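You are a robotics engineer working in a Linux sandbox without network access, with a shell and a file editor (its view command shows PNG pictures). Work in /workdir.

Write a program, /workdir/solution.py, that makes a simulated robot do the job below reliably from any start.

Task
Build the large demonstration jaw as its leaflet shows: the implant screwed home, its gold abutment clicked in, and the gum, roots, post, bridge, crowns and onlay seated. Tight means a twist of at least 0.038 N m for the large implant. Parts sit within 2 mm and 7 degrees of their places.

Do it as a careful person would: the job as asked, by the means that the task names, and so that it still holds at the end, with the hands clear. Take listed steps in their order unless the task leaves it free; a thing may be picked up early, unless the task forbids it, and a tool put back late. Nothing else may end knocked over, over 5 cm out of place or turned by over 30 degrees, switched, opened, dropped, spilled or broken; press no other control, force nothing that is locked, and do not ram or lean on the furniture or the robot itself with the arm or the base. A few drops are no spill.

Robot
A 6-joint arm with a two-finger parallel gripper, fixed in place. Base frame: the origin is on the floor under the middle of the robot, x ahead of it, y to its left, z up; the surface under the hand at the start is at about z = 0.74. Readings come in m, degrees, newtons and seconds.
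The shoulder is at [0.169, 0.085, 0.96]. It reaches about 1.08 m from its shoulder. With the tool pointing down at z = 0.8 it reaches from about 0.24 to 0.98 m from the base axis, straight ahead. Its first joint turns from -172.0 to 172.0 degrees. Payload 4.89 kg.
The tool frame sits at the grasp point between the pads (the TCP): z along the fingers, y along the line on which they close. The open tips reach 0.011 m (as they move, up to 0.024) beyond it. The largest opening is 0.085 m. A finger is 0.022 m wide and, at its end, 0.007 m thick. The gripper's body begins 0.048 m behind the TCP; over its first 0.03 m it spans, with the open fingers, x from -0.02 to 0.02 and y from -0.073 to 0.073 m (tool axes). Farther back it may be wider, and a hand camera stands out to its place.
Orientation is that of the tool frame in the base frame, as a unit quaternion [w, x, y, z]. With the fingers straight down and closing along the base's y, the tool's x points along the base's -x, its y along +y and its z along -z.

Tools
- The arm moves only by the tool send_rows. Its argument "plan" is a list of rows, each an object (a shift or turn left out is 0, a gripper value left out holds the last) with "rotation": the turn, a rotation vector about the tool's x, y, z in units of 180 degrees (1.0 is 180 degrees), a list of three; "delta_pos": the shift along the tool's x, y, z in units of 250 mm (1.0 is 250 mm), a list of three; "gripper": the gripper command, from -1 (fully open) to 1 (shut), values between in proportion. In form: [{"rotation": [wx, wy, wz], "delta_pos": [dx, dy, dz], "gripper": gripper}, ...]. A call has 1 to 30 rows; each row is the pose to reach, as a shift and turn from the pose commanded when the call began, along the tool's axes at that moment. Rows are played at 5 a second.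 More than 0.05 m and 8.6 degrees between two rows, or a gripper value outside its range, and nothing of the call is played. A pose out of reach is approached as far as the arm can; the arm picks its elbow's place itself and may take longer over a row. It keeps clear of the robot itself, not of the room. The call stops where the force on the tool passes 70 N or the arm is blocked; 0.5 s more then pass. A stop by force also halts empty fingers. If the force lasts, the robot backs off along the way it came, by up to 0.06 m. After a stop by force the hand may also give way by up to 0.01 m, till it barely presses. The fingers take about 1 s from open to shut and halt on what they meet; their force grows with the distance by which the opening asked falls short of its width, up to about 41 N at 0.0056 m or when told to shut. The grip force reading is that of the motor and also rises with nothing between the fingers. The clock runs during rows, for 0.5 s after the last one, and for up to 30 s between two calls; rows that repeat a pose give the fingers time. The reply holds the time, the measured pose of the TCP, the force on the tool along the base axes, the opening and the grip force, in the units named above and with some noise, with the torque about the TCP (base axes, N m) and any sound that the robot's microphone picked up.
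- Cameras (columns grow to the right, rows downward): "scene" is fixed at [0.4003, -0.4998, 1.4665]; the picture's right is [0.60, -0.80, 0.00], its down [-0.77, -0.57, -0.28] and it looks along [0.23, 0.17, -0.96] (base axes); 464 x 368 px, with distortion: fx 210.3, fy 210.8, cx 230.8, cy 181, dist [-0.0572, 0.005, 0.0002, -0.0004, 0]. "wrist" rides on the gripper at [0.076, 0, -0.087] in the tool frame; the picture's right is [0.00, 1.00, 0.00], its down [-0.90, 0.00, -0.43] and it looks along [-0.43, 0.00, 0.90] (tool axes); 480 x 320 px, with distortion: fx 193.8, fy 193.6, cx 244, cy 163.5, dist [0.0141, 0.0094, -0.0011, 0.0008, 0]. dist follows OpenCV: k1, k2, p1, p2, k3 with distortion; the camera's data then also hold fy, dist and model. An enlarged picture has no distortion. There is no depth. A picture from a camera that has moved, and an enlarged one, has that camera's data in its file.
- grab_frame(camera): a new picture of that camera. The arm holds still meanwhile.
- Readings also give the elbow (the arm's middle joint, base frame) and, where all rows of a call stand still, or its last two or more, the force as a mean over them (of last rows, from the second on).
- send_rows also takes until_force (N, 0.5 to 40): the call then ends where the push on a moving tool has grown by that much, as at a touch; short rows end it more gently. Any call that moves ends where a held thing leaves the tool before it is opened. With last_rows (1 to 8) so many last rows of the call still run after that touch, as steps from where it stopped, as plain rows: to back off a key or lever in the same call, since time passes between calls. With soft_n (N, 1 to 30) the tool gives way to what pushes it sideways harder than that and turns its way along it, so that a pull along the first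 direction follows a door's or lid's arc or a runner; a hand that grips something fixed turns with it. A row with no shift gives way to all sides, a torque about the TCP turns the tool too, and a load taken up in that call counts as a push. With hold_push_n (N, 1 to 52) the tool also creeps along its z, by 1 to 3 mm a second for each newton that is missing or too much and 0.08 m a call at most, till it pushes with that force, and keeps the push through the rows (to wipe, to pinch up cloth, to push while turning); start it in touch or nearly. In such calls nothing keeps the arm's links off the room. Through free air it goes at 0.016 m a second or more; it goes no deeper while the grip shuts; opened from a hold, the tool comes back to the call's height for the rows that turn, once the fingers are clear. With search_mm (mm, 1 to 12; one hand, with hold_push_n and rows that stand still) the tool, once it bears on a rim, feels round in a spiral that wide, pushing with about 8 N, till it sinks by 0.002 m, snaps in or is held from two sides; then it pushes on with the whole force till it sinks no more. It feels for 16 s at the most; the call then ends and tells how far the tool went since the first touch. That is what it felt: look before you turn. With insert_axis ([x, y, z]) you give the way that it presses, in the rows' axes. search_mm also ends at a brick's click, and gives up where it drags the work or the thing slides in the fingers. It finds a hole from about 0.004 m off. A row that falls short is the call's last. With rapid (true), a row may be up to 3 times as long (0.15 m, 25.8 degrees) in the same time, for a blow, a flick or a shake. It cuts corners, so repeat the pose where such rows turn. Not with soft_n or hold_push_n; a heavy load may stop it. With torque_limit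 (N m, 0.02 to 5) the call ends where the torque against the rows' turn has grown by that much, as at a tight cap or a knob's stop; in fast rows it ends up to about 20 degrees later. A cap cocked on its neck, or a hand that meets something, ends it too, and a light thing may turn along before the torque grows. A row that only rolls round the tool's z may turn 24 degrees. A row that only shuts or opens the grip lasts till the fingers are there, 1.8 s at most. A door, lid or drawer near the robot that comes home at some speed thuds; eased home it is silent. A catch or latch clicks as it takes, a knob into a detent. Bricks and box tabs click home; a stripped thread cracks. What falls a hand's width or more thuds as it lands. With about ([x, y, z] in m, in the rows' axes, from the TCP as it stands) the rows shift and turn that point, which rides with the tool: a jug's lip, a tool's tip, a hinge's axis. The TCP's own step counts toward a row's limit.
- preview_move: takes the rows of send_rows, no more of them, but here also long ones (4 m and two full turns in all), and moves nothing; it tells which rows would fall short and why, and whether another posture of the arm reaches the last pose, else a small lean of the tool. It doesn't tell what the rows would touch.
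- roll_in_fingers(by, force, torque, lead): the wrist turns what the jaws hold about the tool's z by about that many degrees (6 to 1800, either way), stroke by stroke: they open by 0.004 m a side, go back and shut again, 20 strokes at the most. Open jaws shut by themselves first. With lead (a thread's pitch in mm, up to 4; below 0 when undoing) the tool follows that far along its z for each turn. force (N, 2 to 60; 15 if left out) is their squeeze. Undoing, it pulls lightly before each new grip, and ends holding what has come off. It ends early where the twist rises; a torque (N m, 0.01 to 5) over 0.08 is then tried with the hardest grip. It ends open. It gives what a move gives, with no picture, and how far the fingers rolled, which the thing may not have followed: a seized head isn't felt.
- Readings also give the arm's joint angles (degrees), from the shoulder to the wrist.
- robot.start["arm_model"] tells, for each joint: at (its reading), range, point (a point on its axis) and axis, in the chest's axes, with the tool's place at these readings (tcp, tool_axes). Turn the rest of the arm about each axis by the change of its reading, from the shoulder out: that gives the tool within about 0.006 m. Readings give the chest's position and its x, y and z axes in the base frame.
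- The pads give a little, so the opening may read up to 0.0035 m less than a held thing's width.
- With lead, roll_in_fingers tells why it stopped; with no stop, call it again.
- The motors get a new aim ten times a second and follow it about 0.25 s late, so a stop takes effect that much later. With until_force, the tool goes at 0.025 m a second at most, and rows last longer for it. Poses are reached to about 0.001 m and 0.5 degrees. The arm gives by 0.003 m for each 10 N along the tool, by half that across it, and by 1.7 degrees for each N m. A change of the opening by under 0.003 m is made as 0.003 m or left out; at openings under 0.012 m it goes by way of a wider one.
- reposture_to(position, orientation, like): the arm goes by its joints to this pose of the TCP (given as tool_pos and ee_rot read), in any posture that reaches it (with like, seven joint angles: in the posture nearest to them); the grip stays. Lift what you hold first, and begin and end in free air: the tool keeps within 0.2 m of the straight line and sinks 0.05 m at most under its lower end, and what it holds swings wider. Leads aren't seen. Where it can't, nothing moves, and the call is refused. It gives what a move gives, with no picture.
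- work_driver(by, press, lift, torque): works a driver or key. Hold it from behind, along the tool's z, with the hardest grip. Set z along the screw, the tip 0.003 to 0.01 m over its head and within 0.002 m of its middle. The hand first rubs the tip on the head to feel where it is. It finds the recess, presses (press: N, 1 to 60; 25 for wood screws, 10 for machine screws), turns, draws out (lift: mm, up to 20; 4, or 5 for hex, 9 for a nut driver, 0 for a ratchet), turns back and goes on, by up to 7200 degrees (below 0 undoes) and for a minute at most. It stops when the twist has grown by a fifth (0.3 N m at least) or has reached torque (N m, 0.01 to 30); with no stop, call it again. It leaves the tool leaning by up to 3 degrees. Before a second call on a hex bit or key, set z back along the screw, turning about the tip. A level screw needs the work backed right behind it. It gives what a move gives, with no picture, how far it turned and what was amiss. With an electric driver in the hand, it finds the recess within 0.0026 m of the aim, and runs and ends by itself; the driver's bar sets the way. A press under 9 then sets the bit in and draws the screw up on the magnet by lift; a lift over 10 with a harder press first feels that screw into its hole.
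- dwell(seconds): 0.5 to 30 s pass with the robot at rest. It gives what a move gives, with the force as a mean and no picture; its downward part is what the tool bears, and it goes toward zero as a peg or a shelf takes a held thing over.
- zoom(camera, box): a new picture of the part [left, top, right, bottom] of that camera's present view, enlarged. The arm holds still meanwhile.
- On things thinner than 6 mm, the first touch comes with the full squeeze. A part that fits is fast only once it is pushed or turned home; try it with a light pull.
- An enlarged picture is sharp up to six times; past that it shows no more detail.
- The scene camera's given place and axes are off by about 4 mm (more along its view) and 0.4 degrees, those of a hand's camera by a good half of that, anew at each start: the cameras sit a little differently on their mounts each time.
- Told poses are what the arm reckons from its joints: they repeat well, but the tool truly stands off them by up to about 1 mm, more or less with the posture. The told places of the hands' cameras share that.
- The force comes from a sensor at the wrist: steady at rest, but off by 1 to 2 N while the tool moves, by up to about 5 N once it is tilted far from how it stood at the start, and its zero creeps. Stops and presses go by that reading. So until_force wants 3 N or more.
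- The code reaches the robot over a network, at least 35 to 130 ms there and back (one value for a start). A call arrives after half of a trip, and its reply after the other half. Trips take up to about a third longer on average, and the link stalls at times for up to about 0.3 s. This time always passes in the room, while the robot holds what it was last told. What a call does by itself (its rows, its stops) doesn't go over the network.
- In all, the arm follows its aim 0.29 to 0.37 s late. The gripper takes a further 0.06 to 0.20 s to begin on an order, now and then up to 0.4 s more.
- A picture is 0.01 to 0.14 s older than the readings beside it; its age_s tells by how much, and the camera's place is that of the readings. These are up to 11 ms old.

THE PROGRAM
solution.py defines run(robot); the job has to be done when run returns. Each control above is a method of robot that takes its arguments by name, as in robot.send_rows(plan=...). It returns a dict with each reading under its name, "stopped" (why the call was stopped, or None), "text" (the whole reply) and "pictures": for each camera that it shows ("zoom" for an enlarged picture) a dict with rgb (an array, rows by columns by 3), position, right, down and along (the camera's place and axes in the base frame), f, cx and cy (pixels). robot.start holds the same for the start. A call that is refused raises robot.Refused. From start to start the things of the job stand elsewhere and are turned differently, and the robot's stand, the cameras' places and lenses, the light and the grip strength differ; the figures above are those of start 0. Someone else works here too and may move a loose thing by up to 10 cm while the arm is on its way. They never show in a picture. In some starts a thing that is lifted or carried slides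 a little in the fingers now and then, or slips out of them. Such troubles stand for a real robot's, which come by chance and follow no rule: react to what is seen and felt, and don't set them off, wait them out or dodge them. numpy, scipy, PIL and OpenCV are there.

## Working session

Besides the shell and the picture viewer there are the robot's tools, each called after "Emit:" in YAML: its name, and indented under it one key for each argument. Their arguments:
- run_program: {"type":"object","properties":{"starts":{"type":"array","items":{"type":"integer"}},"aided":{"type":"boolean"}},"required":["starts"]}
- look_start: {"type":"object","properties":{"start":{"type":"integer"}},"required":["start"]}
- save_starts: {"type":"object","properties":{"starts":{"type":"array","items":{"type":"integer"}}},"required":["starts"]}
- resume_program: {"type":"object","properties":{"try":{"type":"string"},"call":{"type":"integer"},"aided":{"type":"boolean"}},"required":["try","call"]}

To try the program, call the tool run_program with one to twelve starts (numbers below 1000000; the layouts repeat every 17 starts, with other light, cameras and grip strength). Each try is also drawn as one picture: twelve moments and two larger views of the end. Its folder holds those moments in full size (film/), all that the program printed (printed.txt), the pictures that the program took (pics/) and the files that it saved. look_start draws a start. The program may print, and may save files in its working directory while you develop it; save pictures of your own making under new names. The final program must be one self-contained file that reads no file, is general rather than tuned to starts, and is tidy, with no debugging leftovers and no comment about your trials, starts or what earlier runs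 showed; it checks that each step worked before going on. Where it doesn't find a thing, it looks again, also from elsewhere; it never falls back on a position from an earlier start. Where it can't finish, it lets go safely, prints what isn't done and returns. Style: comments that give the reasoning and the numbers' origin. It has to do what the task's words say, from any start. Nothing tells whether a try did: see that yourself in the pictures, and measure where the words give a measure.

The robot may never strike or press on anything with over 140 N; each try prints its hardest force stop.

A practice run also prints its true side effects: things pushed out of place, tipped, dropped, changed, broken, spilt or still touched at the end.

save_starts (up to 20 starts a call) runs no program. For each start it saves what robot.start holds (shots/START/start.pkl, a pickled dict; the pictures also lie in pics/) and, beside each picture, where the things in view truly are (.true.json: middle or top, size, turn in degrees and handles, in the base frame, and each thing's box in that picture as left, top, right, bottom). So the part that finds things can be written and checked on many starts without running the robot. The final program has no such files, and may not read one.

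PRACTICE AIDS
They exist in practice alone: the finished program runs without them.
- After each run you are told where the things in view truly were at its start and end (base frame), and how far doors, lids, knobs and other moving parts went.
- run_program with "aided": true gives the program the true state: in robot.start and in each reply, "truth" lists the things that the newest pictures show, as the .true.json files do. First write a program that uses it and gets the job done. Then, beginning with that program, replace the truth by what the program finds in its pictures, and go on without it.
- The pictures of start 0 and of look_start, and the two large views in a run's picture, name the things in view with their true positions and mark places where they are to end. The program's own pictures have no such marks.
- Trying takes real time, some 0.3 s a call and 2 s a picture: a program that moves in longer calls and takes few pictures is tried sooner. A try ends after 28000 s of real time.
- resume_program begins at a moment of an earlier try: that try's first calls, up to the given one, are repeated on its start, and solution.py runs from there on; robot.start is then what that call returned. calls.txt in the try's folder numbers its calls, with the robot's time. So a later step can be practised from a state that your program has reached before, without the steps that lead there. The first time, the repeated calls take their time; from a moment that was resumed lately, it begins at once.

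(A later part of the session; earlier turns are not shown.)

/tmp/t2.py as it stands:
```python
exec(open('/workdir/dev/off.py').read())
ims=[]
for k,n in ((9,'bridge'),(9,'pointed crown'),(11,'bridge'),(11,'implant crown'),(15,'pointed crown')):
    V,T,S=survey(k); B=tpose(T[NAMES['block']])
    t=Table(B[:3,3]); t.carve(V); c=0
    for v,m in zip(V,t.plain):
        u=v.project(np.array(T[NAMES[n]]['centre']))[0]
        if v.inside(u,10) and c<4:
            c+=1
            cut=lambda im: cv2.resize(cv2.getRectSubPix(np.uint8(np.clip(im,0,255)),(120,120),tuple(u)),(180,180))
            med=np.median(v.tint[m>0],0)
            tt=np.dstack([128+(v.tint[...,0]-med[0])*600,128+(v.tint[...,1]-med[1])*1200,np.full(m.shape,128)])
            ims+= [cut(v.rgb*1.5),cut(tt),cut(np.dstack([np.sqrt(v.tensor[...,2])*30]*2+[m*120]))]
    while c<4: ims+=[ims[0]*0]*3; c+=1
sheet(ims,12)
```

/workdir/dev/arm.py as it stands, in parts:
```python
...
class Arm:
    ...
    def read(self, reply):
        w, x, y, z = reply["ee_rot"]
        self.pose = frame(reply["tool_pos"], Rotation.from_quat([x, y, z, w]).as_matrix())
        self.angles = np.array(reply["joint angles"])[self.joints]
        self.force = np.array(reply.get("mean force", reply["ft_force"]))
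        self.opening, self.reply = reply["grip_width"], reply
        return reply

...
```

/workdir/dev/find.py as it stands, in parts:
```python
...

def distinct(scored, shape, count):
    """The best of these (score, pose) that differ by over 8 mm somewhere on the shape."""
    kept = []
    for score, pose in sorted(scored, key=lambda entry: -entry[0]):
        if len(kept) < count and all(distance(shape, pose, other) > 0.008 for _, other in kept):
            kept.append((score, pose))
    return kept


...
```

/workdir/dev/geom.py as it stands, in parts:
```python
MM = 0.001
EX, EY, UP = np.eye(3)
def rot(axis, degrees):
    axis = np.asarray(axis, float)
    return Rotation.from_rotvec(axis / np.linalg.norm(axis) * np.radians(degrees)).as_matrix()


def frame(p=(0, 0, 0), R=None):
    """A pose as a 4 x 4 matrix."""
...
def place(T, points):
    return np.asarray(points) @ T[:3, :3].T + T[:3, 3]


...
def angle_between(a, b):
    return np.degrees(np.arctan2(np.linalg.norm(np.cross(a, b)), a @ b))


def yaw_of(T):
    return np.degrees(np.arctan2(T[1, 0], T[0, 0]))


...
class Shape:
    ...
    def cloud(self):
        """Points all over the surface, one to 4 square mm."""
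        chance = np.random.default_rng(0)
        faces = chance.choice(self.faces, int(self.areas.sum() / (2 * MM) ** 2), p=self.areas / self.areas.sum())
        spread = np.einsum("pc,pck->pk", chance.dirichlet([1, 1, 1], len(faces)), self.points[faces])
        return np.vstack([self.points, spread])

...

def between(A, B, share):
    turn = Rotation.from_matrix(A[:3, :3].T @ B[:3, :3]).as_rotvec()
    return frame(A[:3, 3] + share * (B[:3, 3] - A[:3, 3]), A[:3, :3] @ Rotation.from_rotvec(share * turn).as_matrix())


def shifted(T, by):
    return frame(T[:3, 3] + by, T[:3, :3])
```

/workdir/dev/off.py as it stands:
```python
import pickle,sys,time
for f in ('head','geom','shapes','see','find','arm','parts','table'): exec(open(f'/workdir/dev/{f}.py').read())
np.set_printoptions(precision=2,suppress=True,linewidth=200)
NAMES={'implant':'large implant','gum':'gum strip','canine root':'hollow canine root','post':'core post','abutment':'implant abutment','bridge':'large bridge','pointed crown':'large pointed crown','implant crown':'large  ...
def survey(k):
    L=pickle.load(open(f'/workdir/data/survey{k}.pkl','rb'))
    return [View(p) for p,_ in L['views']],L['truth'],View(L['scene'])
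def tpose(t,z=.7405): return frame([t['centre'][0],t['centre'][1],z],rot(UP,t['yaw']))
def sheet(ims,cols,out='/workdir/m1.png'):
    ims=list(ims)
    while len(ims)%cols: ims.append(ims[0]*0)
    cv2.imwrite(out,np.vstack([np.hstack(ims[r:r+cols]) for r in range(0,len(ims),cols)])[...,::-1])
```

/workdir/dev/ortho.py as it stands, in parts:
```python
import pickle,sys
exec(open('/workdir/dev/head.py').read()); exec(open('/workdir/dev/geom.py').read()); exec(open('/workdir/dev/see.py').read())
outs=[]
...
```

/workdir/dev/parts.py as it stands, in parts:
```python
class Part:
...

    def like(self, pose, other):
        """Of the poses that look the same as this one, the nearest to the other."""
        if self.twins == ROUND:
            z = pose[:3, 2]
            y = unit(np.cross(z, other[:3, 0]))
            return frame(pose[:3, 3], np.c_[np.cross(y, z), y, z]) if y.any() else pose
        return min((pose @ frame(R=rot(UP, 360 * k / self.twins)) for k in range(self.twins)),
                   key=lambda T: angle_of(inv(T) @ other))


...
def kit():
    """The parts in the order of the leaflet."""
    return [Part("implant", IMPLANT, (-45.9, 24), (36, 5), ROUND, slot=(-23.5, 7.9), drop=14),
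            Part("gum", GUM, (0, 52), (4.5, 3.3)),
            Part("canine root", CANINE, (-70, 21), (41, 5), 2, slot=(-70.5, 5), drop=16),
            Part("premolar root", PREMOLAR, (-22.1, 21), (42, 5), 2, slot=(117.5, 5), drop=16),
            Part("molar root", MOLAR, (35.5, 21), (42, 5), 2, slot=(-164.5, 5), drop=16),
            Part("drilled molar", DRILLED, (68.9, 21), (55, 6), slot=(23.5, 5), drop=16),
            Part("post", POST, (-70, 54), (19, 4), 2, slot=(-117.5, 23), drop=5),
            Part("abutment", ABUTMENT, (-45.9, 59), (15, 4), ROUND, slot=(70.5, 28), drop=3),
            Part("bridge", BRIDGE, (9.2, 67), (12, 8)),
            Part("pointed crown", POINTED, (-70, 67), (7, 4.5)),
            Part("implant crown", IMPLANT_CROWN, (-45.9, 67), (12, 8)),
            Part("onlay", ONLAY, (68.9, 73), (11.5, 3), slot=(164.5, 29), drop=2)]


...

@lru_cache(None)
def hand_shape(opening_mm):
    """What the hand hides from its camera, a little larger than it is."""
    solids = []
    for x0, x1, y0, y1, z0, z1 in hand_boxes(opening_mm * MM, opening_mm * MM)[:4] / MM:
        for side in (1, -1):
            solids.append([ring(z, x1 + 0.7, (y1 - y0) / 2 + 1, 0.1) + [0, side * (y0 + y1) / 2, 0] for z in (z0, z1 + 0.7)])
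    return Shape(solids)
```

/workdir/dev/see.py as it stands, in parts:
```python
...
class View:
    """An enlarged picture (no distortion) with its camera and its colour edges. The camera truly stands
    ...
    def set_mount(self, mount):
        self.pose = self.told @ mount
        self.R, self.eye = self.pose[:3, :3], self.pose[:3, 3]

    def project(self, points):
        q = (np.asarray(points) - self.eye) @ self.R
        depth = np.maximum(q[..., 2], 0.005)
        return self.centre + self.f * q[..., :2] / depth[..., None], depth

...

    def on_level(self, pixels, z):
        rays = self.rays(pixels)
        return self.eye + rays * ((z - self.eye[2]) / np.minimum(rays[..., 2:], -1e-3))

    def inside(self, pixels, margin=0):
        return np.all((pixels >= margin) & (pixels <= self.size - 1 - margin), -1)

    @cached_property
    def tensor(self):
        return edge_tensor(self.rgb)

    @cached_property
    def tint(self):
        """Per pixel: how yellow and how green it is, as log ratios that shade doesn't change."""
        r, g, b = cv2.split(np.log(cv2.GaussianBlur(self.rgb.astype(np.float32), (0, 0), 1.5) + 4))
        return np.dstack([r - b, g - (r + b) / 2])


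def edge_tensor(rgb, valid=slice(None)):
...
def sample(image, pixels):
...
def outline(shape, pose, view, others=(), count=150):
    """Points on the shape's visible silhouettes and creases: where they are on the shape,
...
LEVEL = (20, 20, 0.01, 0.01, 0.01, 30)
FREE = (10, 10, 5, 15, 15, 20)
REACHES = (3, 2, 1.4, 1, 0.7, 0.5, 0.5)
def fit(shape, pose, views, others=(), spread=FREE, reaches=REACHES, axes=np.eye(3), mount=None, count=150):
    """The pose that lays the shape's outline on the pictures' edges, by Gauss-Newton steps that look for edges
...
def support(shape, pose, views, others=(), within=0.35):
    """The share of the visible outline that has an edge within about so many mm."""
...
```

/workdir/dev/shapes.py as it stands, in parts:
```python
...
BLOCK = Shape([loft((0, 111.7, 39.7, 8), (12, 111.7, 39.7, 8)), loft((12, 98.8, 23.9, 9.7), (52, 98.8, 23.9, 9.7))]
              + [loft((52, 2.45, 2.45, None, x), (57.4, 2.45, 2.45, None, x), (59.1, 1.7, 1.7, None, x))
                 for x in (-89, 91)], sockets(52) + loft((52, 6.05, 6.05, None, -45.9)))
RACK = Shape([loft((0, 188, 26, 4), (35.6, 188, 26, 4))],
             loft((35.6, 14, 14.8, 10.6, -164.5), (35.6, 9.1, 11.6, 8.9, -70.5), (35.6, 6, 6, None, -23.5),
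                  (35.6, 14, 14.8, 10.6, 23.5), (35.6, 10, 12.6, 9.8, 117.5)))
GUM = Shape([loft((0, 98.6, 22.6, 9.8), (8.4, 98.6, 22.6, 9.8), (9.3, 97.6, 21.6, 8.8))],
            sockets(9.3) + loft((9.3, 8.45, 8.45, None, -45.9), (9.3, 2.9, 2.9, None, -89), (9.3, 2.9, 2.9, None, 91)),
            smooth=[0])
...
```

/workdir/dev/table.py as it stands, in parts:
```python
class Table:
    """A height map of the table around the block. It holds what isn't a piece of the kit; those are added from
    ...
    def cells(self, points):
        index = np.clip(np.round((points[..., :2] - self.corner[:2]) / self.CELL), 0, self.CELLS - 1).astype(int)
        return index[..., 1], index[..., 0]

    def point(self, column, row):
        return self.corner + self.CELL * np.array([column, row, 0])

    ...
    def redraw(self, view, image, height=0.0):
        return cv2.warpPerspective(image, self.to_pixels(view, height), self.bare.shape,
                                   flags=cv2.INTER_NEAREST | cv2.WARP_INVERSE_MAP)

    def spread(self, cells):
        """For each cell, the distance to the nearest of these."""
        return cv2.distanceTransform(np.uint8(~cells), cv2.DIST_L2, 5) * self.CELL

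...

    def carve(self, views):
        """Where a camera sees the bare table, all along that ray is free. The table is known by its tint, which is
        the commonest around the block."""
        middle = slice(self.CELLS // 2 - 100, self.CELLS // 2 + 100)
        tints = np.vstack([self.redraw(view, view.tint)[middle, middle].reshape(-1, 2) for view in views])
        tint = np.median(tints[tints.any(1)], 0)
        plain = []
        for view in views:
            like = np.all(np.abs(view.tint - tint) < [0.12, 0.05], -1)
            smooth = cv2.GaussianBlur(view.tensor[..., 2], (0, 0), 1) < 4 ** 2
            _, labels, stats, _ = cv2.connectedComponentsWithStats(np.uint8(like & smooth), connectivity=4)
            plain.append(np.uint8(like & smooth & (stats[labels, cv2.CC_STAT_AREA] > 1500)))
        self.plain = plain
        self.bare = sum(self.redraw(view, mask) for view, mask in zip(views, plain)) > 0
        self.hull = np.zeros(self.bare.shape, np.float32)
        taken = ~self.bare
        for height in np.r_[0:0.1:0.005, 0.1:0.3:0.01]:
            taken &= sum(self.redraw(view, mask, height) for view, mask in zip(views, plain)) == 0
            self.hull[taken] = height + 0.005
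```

```bash
cd /workdir; for k in 17 18 19 20 21 22 23 24 25; do cp runs/020_start$k/log.pkl data/survey$k.pkl; done
python3 - <<'E'
s=open('/workdir/dev/off.py').read()
s=s.replace("    return [View(p) for p,_ in L['views']],L['truth'],View(L['scene'])","""    if k<17: return [View(p) for p,_ in L['views']],L['truth'],View(L['scene'])
    V=[View(p,told,np.eye(4),[(hand_shape(round(o/MM)),tool)]) for p,told,tool,o in L['views']]
    global CAL; CAL=V[L['n']:]
    return V[:L['n']],L['truth'],View(L['scene'])""")
open('/workdir/dev/off.py','w').write(s)
s=open('/workdir/dev/table.py').read()
s=s[:s.index('    def carve')]+'''    def carve(self, views, away):
        """Where a camera sees the bare table, all along that ray is free. The table is known by its tint, the
        commonest around the block. away points from the robot's edge of the table to the leaflet."""
        middle = slice(self.CELLS // 2 - 100, self.CELLS // 2 + 100)
        tints = np.vstack([self.redraw(view, view.tint)[middle, middle].reshape(-1, 2) for view in views])
        tint = np.median(tints[tints.any(1)], 0)
        masks = [plain(view, tint) for view in views]
        self.plain = masks
        self.bare = sum(self.redraw(view, mask) for view, mask in zip(views, masks)) > 0
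        seen = np.argwhere(self.bare)[:, ::-1]
        self.top, behind = np.zeros((2,) + self.bare.shape, np.uint8)
        cv2.fillConvexPoly(self.top, cv2.convexHull(seen), 1)
        cv2.fillConvexPoly(behind, cv2.convexHull(np.vstack([seen, seen + (away[:2] * self.CELLS).astype(int)])), 1)
        taken, self.carved = (behind > 0) & ~self.bare, np.zeros_like(self.heights)
        for height in np.r_[0:0.1:0.005, 0.1:0.28:0.01]:
            taken &= sum(self.redraw(view, mask, height) for view, mask in zip(views, masks)) == 0
            self.carved[taken] = height + 0.005
        # What wasn't seen free is no higher than the label feeder (75 mm), or than the leaflet, which leans back.
        self.carved = np.minimum(self.carved, np.maximum(0.08, 0.02 + 2.5 * self.spread(self.bare)))


def plain(view, tint):
    """The pixels that show the table of this tint, or the flat blue card on it: large patches without an edge."""
    yellow, green = cv2.split(view.tint - tint)
    like = ((yellow > -0.07) & (yellow < 0.12) & (np.abs(green) < 0.05)) | (yellow < -0.9)
    smooth = cv2.GaussianBlur(view.tensor[..., 2], (0, 0), 1) < 4 ** 2
    # Opening the mask shuts the gaps in faint outlines.
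    mask = cv2.morphologyEx(np.uint8(like & smooth), cv2.MORPH_OPEN, disc(3))
    _, labels, stats, _ = cv2.connectedComponentsWithStats(mask, connectivity=4)
    return mask * (stats[labels, cv2.CC_STAT_AREA] > 2000)


def disc(radius):
    steps = np.arange(-radius, radius + 1)
    return np.uint8(np.hypot(*np.meshgrid(steps, steps)) <= radius + 0.45)
'''
open('/workdir/dev/table.py','w').write(s)
E
cat > /tmp/t.py <<'E'
exec(open('/workdir/dev/off.py').read())
ims=[]
for k in map(int,sys.argv[1:]):
    V,T,S=survey(k); B=tpose(T[NAMES['block']])
    t=Table(B[:3,3]); t0=time.time(); t.carve(V,B[:3,1])
    tint=np.median(V[10].tint[t.plain[10]>0],0); out=[]
    for n,dz in (('blue mailer right inner wall',0),('label feeder',.037)):
        if n in T:
            p=np.array(T[n]['centre'])+UP*dz+(B[:3,1]*.04 if dz else 0)
            out.append([np.median(sample(v.tint[...,0],v.project(p)[0]+np.mgrid[-5:6,-5:6].T))-tint[0] for v in V if v.inside(v.project(p)[0],6)])
    print(k,'%.1f'%(time.time()-t0),tint,*[np.array(o) for o in out])
    im=cv2.applyColorMap(np.uint8(np.clip(t.carved/.2*255,0,255)),cv2.COLORMAP_TURBO)[...,::-1].copy(); im[t.bare]=255
    M=cv2.getRotationMatrix2D((310,310),yaw_of(B),1.2); im=cv2.warpAffine(im,M,(620,620),flags=cv2.INTER_NEAREST)[::-1][60:500,:520]
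    ims.append(im)
sheet(ims,4)
E
python3 /tmp/t.py 17 18 19 20 21 22 23 24 25 9 11 15
```

```text
17 1.3 [0.23 0.04] [-1.06 -1.06 -1.05 -1.06 -1.05] [-0.43 -0.42]
18 1.8 [0.28 0.05] [-1.05 -1.07 -1.07] [-0.41 -0.43 -0.41]
19 1.2 [0.33 0.04] [-1.04 -1.02 -1.04 -1.04 -1.05] [-0.42 -0.42]
20 1.2 [0.24 0.05] [-1.05 -1.06 -1.05 -1.05 -1.05 -1.05] [-0.43 -0.44 -0.43]
21 1.3 [0.32 0.04] [-1.06 -1.06 -1.06 -1.05 -1.06 -1.06] [-0.43 -0.42 -0.42]
22 1.5 [0.45 0.04] [-1.05 -1.04 -1.05 -1.05 -1.05 -1.06] [-0.4  -0.39 -0.4 ]
23 1.8 [0.31 0.05] [-1.06 -1.05 -1.08 -1.05 -1.06] [-0.43 -0.44]
24 1.3 [0.41 0.04] [-1.04 -1.05 -1.05 -1.06 -1.05 -1.04] [-0.43 -0.41 -0.41]
25 1.3 [0.27 0.04] [-1.03 -1.04 -1.03 -1.04 -1.04] [-0.41 -0.4 ]
9 0.9 [0.29 0.05] [-1.09] []
11 0.9 [0.24 0.05] [-1.11 -1.1 ] [-0.43]
15 1.1 [0.27 0.03] [-1.08] [-0.43]
```

View /workdir/m1.png

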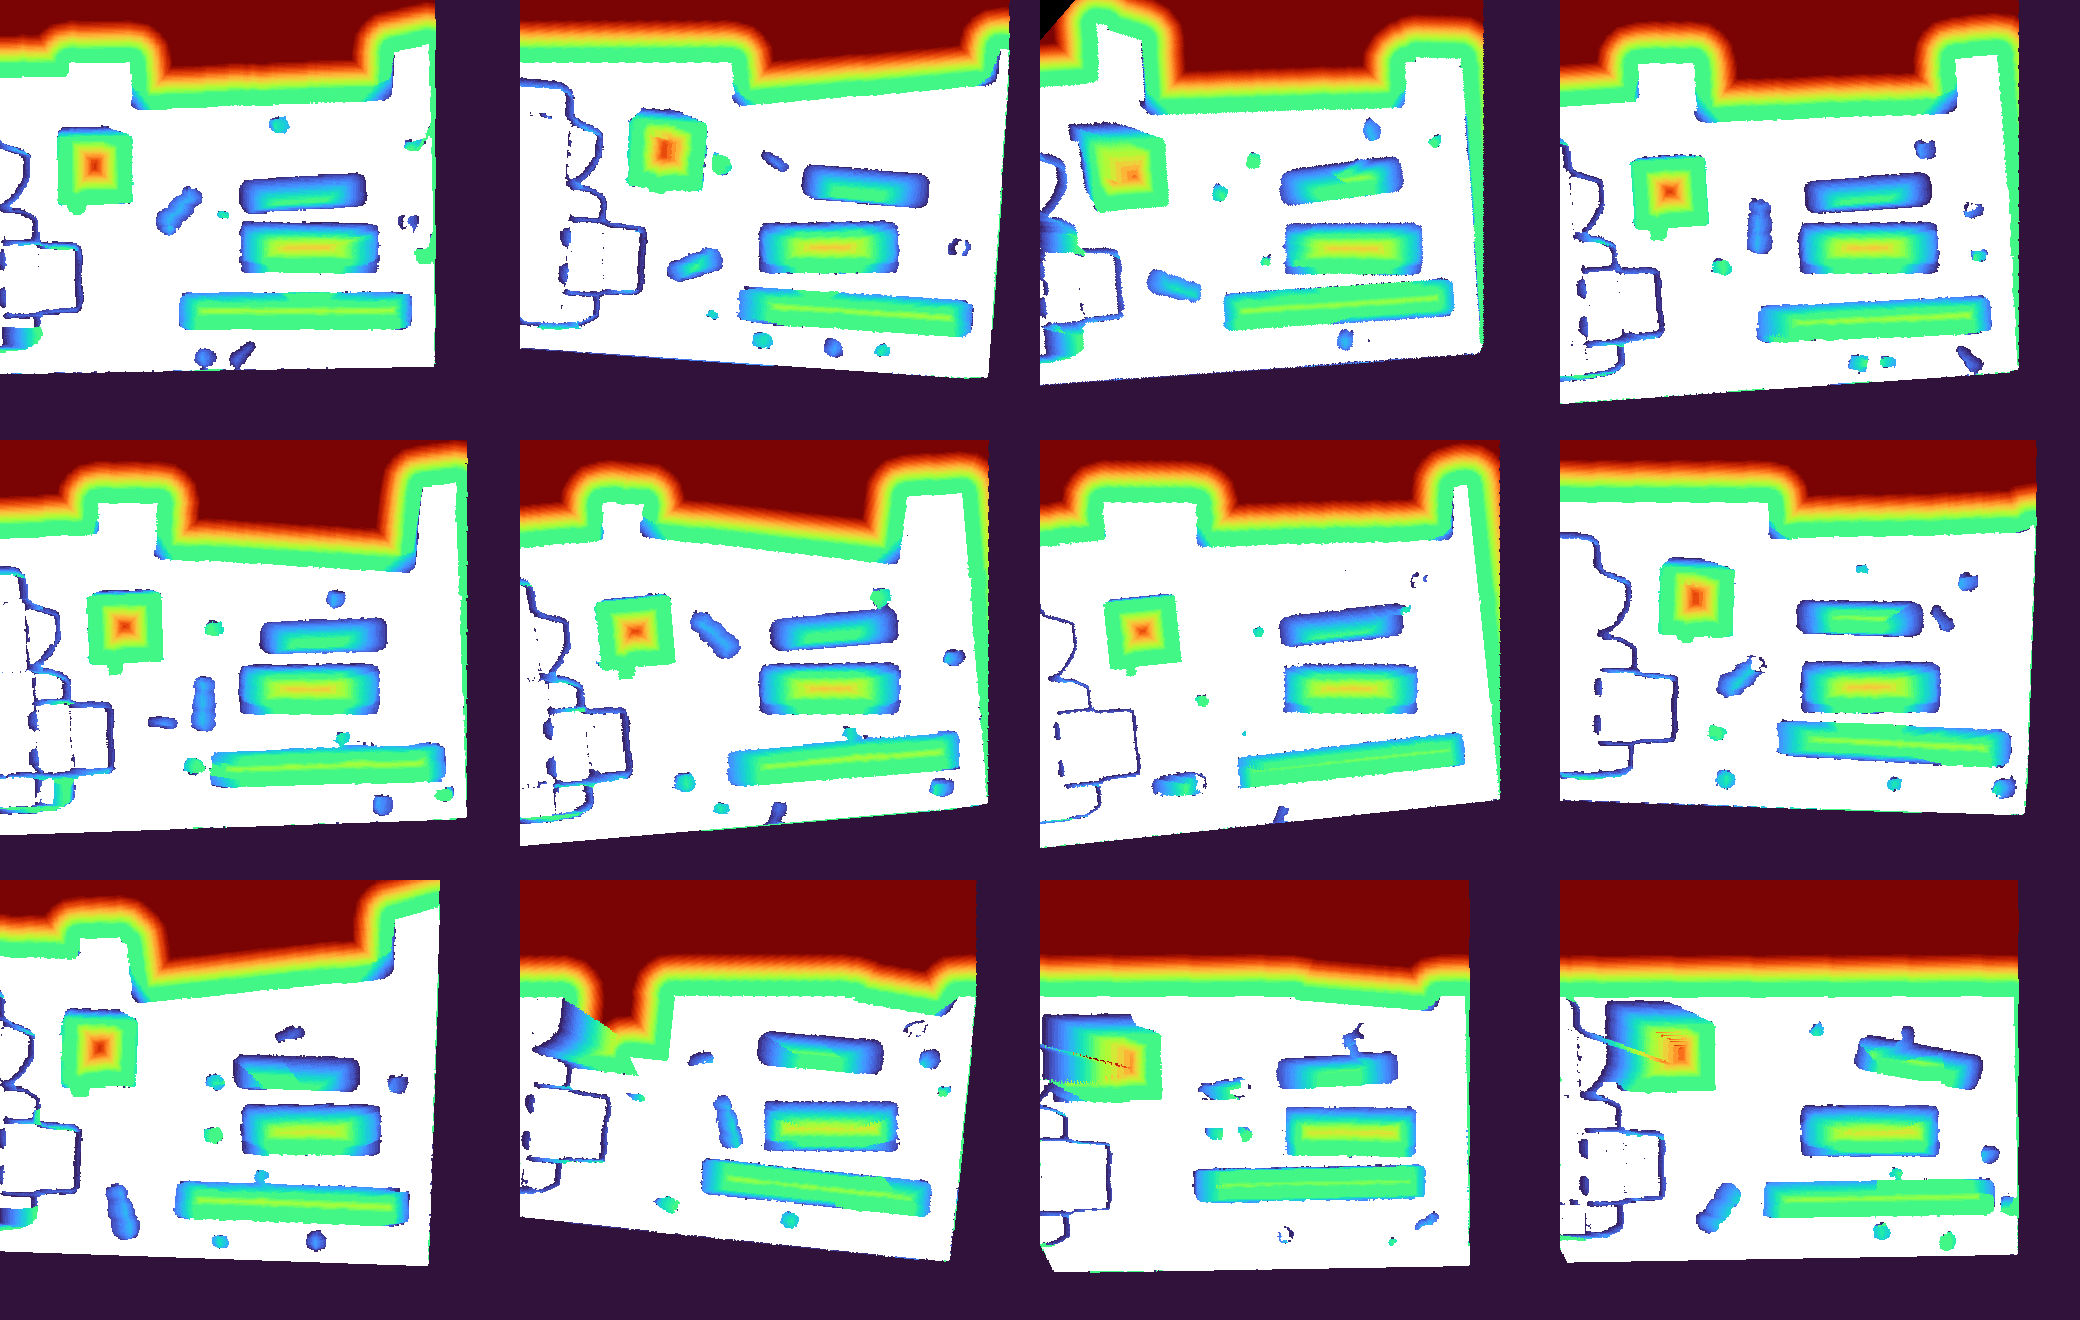

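```bash
cd /workdir; sed -i "s/for k,n in .*/for k,n in ((23,'pointed crown'),(23,'implant crown'),(23,'canine root'),(17,'implant crown'),(20,'pointed crown')):/; s/t.carve(V)/t.carve(V,B[:3,1])/" /tmp/t2.py; python3 /tmp/t2.py
```

```text
(no output)
```

View /workdir/m1.png

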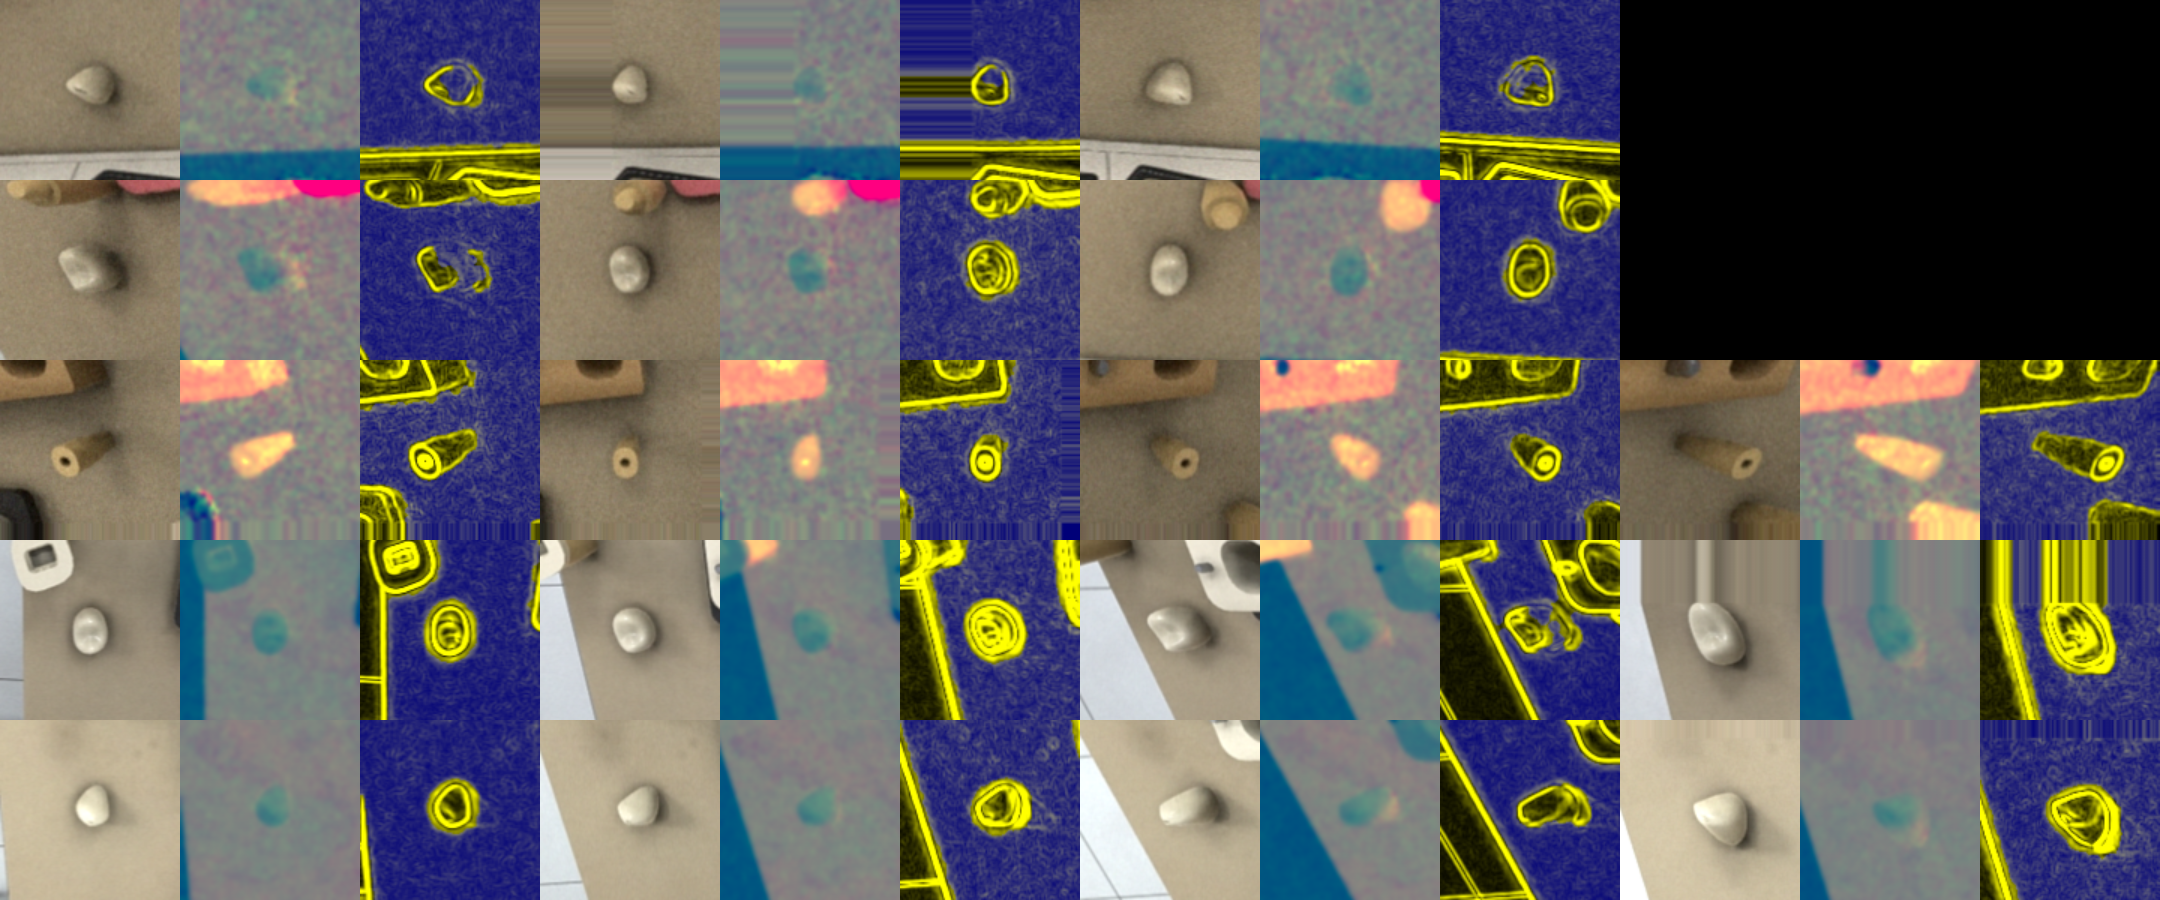

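```bash
cd /workdir; python3 - <<'E'
s=open('/workdir/dev/geom.py').read()
a=s.index('    @cached_property\n    def rests'); b=s.index('def between')
s=s[:a]+'''    @lru_cache(None)
    def rest(self, side):
        """How it lies on a level top, with its middle over the origin, when put down on this side: it tips from
        facet to facet until its weight bears on the one that it lies on."""
        facets = ConvexHull(self.points).equations
        downs, heights = facets[:, :3], -facets[:, :3] @ self.cloud.mean(0) - facets[:, 3]
        down = np.array(side, float)
        for _ in range(20):
            down = downs[np.argmax(downs @ down / heights)]
        R = Rotation.align_vectors([-UP], [down])[0].as_matrix()
        return frame(np.r_[-(R @ self.middle)[:2], -(self.points @ R[2]).min()], R)


'''+s[b:]
open('/workdir/dev/geom.py','w').write(s)

s=open('/workdir/dev/parts.py').read()
s=s.replace('''    def like(self''','''    @cached_property
    def rests(self):
        """Upright, then on each side that looks different, and on its head."""
        sides = [(1, 0, 0), (0, 1, 0), (-1, 0, 0), (0, -1, 0)][:4 // self.twins or 1] + [(0, 0, 1)]
        rests = [frame(self.shape.middle * [-1, -1, 0])]
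        for rest in map(self.shape.rest, sides):
            if all(angle_between(rest[2, :3], other[2, :3]) > 20 for other in rests):
                rests.append(rest)
        return rests

    def like(self''')
s=s.replace('(-45.9, 59), (15','(-45.9, 59.9), (15')
open('/workdir/dev/parts.py','w').write(s)

s=open('/workdir/dev/see.py').read()
s=s.replace('''    @cached_property
    def tint(self):''','''    @lru_cache(64)
    def directions(self, blur):
        return directions(self.tensor, blur)

    @cached_property
    def tint(self):''')
open('/workdir/dev/see.py','w').write(s)

s=open('/workdir/dev/table.py').read()
a=s.index('        self.plain = masks'); b=s.index('        for height in np.r_')
s=s[:a]+'''        self.plain = masks
        self.bare = sum(self.redraw(view, mask) for view, mask in zip(views, masks)) > 0
        # The table is the hull of its bare cells, and goes on behind the farthest ones. Beyond it is free air.
        seen = np.argwhere(self.bare)[:, ::-1]
        far = seen[(seen - self.CELLS / 2) @ away[:2] * self.CELL > 0.15]
        self.top, behind = np.zeros((2,) + self.bare.shape, np.uint8)
        cv2.fillConvexPoly(self.top, cv2.convexHull(seen), 1)
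        cv2.fillConvexPoly(behind, cv2.convexHull(np.vstack([far, far + (away[:2] * self.CELLS).astype(int)])), 1)
        self.top = cv2.erode(self.top, disc(2)) > 0
        taken = (self.top | (cv2.erode(behind, disc(6)) > 0)) & ~self.bare
        self.large = self.spread(self.spread(~taken) > 0.03) < 0.045
        self.carved = np.zeros_like(self.heights)
'''+s[b:]
s=s.replace('''

def plain(view''','''
    def oddness(self, views, bodies):
        """For each cell, the share of the views that see something other than the table or these bodies 12 mm
        over it. Steep views count most, since a crown's side can have just the table's colour."""
        odd, votes = 0, 1e-3
        for view, mask in zip(views, self.plain):
            pixels = np.dstack(np.meshgrid(*map(np.arange, view.size)))
            rays = view.rays(pixels)
            weight = np.float32((rays[..., 2] ** 2 / (rays ** 2).sum(-1)) ** 3)
            for shape, pose in bodies:
                hull = cv2.convexHull(view.project(place(pose, shape.points))[0].astype(np.int32))
                cv2.polylines(cv2.fillConvexPoly(weight, hull, 0), [hull], True, 0, 9)
            odd = odd + self.redraw(view, weight * (1 - cv2.morphologyEx(mask, cv2.MORPH_OPEN, disc(6))), 0.012)
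            votes = votes + self.redraw(view, weight, 0.012)
        return odd / votes

    def spots(self, views, bodies):
        """Where small things stand that aren't among these bodies, the largest first."""
        odd = (cv2.GaussianBlur(self.oddness(views, bodies), (0, 0), 1) > 0.62) & self.top & ~self.large
        self.odd = odd
        size, spots = self.spread(~odd), []
        while size.max() > 0.005:
            row, column = np.unravel_index(size.argmax(), size.shape)
            spots.append(self.point(column, row))
            cv2.circle(size, (int(column), int(row)), int((size.max() + 0.012) / self.CELL), 0, -1)
        return spots


def plain(view''')
open('/workdir/dev/table.py','w').write(s)

s=open('/workdir/dev/find.py').read()
s=s.replace('''def distinct(''','''def search(part, rests, spot, views, others, reach=0.02):
    """The best (support, pose) of a part that lies in one of these ways with its middle within reach of the spot.
    Its outline is tried at every heading and place, and the best few are fitted."""
    shape, steps = part.shape, np.linspace(-reach, reach, 19)
    shifts = np.dstack([*np.meshgrid(steps, steps), np.zeros((19, 19))]).reshape(-1, 1, 3)
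    scored = []
    for rest in rests:
        span = 360 / (part.twins if abs(rest[2, 2]) > 0.99 else 1)
        for heading in np.arange(0, span, min(20, np.degrees(0.008 / shape.radius))):
            pose, total, count = frame(spot, rot(UP, heading)) @ rest, 0, 0
            for view in views:
                local, _, normals = outline(shape, pose, view, others, 50)
                pixels, depth = view.project(place(pose, local) + shifts)
                if len(local):
                    edges = sample(view.directions(round(1.2 * MM * view.f / depth.mean() * 2) / 2), pixels)
                    wanted = (normals @ [1, 1j]) ** 2
                    total, count = total + edges[..., 0] @ wanted.real + edges[..., 1] @ wanted.imag, count + len(local)
            if count:
                scored.append((total.max() / max(count, 20 * len(views)), shifted(pose, shifts[total.argmax(), 0])))
    poses = [fit(shape, pose, views, others, RESTING, count=80) for _, pose in distinct(scored, shape, 3)]
    return max(((support(shape, pose, views, others), pose) for pose in poses), key=first, default=(0, None))


def first(entry):
    return entry[0]


def facing(views, point, count=4):
    """The views that show this point best: large, and not at the picture's rim."""
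    views = [view for view in views if view.inside(view.project(point)[0], 12)]
    return sorted(views, key=lambda view: np.linalg.norm(view.eye - point) / view.f)[:count]


def distinct(''')
open('/workdir/dev/find.py','w').write(s)
s=open('/workdir/dev/see.py').read()
s=s.replace("FREE = (10","RESTING = (10, 10, 1, 1, 1, 30)\nFREE = (10")
open('/workdir/dev/see.py','w').write(s)
E
cat > dev/t_id.py <<'E'
exec(open('/workdir/dev/off.py').read())
ims=[]; K=kit()
if len(sys.argv)<2:
    for p in K: print(p.name,[r[2,:3] for r in p.rests])
for k in map(int,sys.argv[1:]):
    V,T,S=survey(k); B=tpose(T[NAMES['block']]); t0=time.time()
    if k>=17:
        CAL=globals()['CAL']; B=fit(BLOCK,B,CAL,reaches=(6,4,3),count=300); B,mount=fit(BLOCK,B,CAL,spread=(10,10,5,.01,.01,10),reaches=(4,3,2,1.4,1,.7,.5,.5),mount=np.eye(4),count=300)
        for v in V: v.set_mount(mount)
    bodies=[(BLOCK,B)]+[(s,fit(s,tpose(T[NAMES[n]],B[2,3]),V,spread=LEVEL)) for s,n in ((RACK,'rack'),(GUM,'gum'))]
    t=Table(B[:3,3]); t.carve(V,B[:3,1]); spots=t.spots(V,bodies)
    im=np.dstack([t.odd*255,t.bare*100,t.large*200]).astype(np.uint8)
    for s in spots: r,c=t.cells(s); cv2.circle(im,(int(c),int(r)),2,(255,255,255),-1)
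    M=cv2.getRotationMatrix2D((310,310),yaw_of(B),1.2); ims.append(cv2.warpAffine(im,M,(620,620),flags=cv2.INTER_NEAREST)[::-1][100:500,:520])
    print(k,len(spots),'%.1fs'%(time.time()-t0),'block %.2f'%support(BLOCK,B,V),[ '%.2f'%support(*b,V) for b in bodies[1:]],end=' ')
    for p in K:
        tt=T.get(NAMES.get(p.name,p.name))
        if p.name in('gum','post','abutment','onlay') or tt is None: continue
        print(p.name[:4],'%.0f'%(1000*min(np.linalg.norm((s-tt['centre'])[:2]) for s in spots)),end=' ')
    print()
if ims: sheet(ims,4)
E
python3 dev/t_id.py;  python3 dev/t_id.py 17 18 19 20 21 22 23 24 25 9 11 12 13 14 15 16
```

```text
implant [array([0., 0., 1.]), array([-1.  ,  0.  ,  0.08]), array([-0.,  0., -1.])]
gum [array([0., 0., 1.]), array([-1.,  0.,  0.]), array([-0., -1.,  0.]), array([1., 0., 0.]), array([0., 1., 0.]), array([ 0., -0., -1.])]
canine root [array([0., 0., 1.]), array([-0.99,  0.  ,  0.12]), array([-0.  , -0.99,  0.12]), array([-0.,  0., -1.])]
premolar root [array([0., 0., 1.]), array([-1.,  0.,  0.]), array([-0., -1.,  0.]), array([-0.,  0., -1.])]
molar root [array([0., 0., 1.]), array([-1.  ,  0.  , -0.01]), array([-0., -1.,  0.]), array([-0.,  0., -1.])]
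drilled molar [array([0., 0., 1.]), array([-0.99,  0.01,  0.11]), array([-0.  , -0.99,  0.1 ]), array([0.99, 0.01, 0.11]), array([0.  , 0.99, 0.12]), array([-0.,  0., -1.])]
post [array([0., 0., 1.]), array([-1.  ,  0.  , -0.06]), array([-0.  , -1.  , -0.09]), array([-0.,  0., -1.])]
abutment [array([0., 0., 1.]), array([-0.97,  0.  , -0.24]), array([ 0.,  0., -1.])]
bridge [array([0., 0., 1.]), array([-0.99,  0.08,  0.1 ]), array([ 0.02, -0.99, -0.11]), array([1.  , 0.  , 0.09]), array([ 0.04,  1.  , -0.08]), array([-0.02,  0.02, -1.  ])]
pointed crown [array([0., 0., 1.]), array([-1.  , -0.04, -0.06]), array([-0.1 , -0.88, -0.47]), array([ 1.  , -0.04,  0.01]), array([-0.13,  0.94, -0.33])]
implant crown [array([0., 0., 1.]), array([-0.99, -0.1 , -0.1 ]), array([ 0.07, -0.99, -0.1 ]), array([ 0.99, -0.1 , -0.1 ]), array([ 0.06,  1.  , -0.08]), array([ 0.76,  0.01, -0.65])]
onlay [array([0., 0., 1.]), array([-0.78,  0.07, -0.63]), array([-0.  , -0.89, -0.46]), array([ 0.88,  0.06, -0.48]), array([-0.01,  1.  , -0.08]), array([-0.  ,  0.06, -1.  ])]
17 53 1.9s block 0.47 ['0.70', '0.64'] impl 7 cani 1 prem 9 mola 5 dril 1 brid 15 poin 1 impl 2 
18 69 2.1s block 0.29 ['0.33', '0.40'] impl 12 cani 4 prem 5 mola 6 dril 2 brid 12 poin 4 impl 5 
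19 75 1.8s block 0.32 ['0.55', '0.32'] impl 74 cani 4 prem 3 mola 6 dril 4 brid 15 poin 7 impl 4 
20 57 1.8s block 0.38 ['0.55', '0.56'] impl 9 cani 4 prem 3 mola 2 dril 2 brid 6 poin 1 impl 2 
21 63 1.8s block 0.43 ['0.67', '0.61'] impl 10 cani 4 prem 11 mola 1 dril 2 brid 13 poin 1 impl 1 
22 61 1.8s block 0.53 ['0.59', '0.59'] impl 13 cani 12 prem 1 mola 3 dril 11 brid 12 poin 2 impl 5 
23 16 1.7s block 0.43 ['0.49', '0.59'] impl 14 cani 1 prem 2 mola 2 dril 3 brid 10 poin 1 impl 2 
24 56 1.8s block 0.25 ['0.50', '0.43'] impl 10 cani 3 prem 3 mola 3 dril 2 brid 12 poin 1 impl 3 
25 51 1.8s block 0.53 ['0.63', '0.56'] impl 9 cani 6 prem 2 mola 2 dril 1 brid 12 poin 1 impl 0 
9 20 1.2s block 0.15 ['0.26', '0.32'] impl 12 cani 4 prem 6 mola 4 dril 4 brid 15 poin 2 impl 4 
11 19 1.2s block 0.10 ['0.27', '0.21'] impl 8 cani 8 prem 4 mola 3 dril 4 brid 6 poin 3 impl 4 
12 37 1.2s block 0.25 ['0.59', '0.51'] impl 12 cani 1 prem 10 mola 2 dril 60 brid 12 poin 2 impl 4 
13 43 1.3s block 0.18 ['0.34', '0.45'] impl 9 cani 6 prem 7 mola 3 dril 9 brid 8 poin 6 impl 8 
14 34 1.2s block 0.24 ['0.70', '0.63'] impl 9 cani 4 prem 6 mola 4 dril 3 brid 5 poin 103 impl 4 
15 33 1.3s block 0.15 ['0.35', '0.34'] impl 146 cani 4 prem 107 mola 7 dril 4 brid 4 poin 5 impl 10 
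16 36 1.2s block 0.19 ['0.25', '0.37'] impl 13 cani 7 prem 5 mola 5 dril 4 brid 7 poin 2 impl 4 
```

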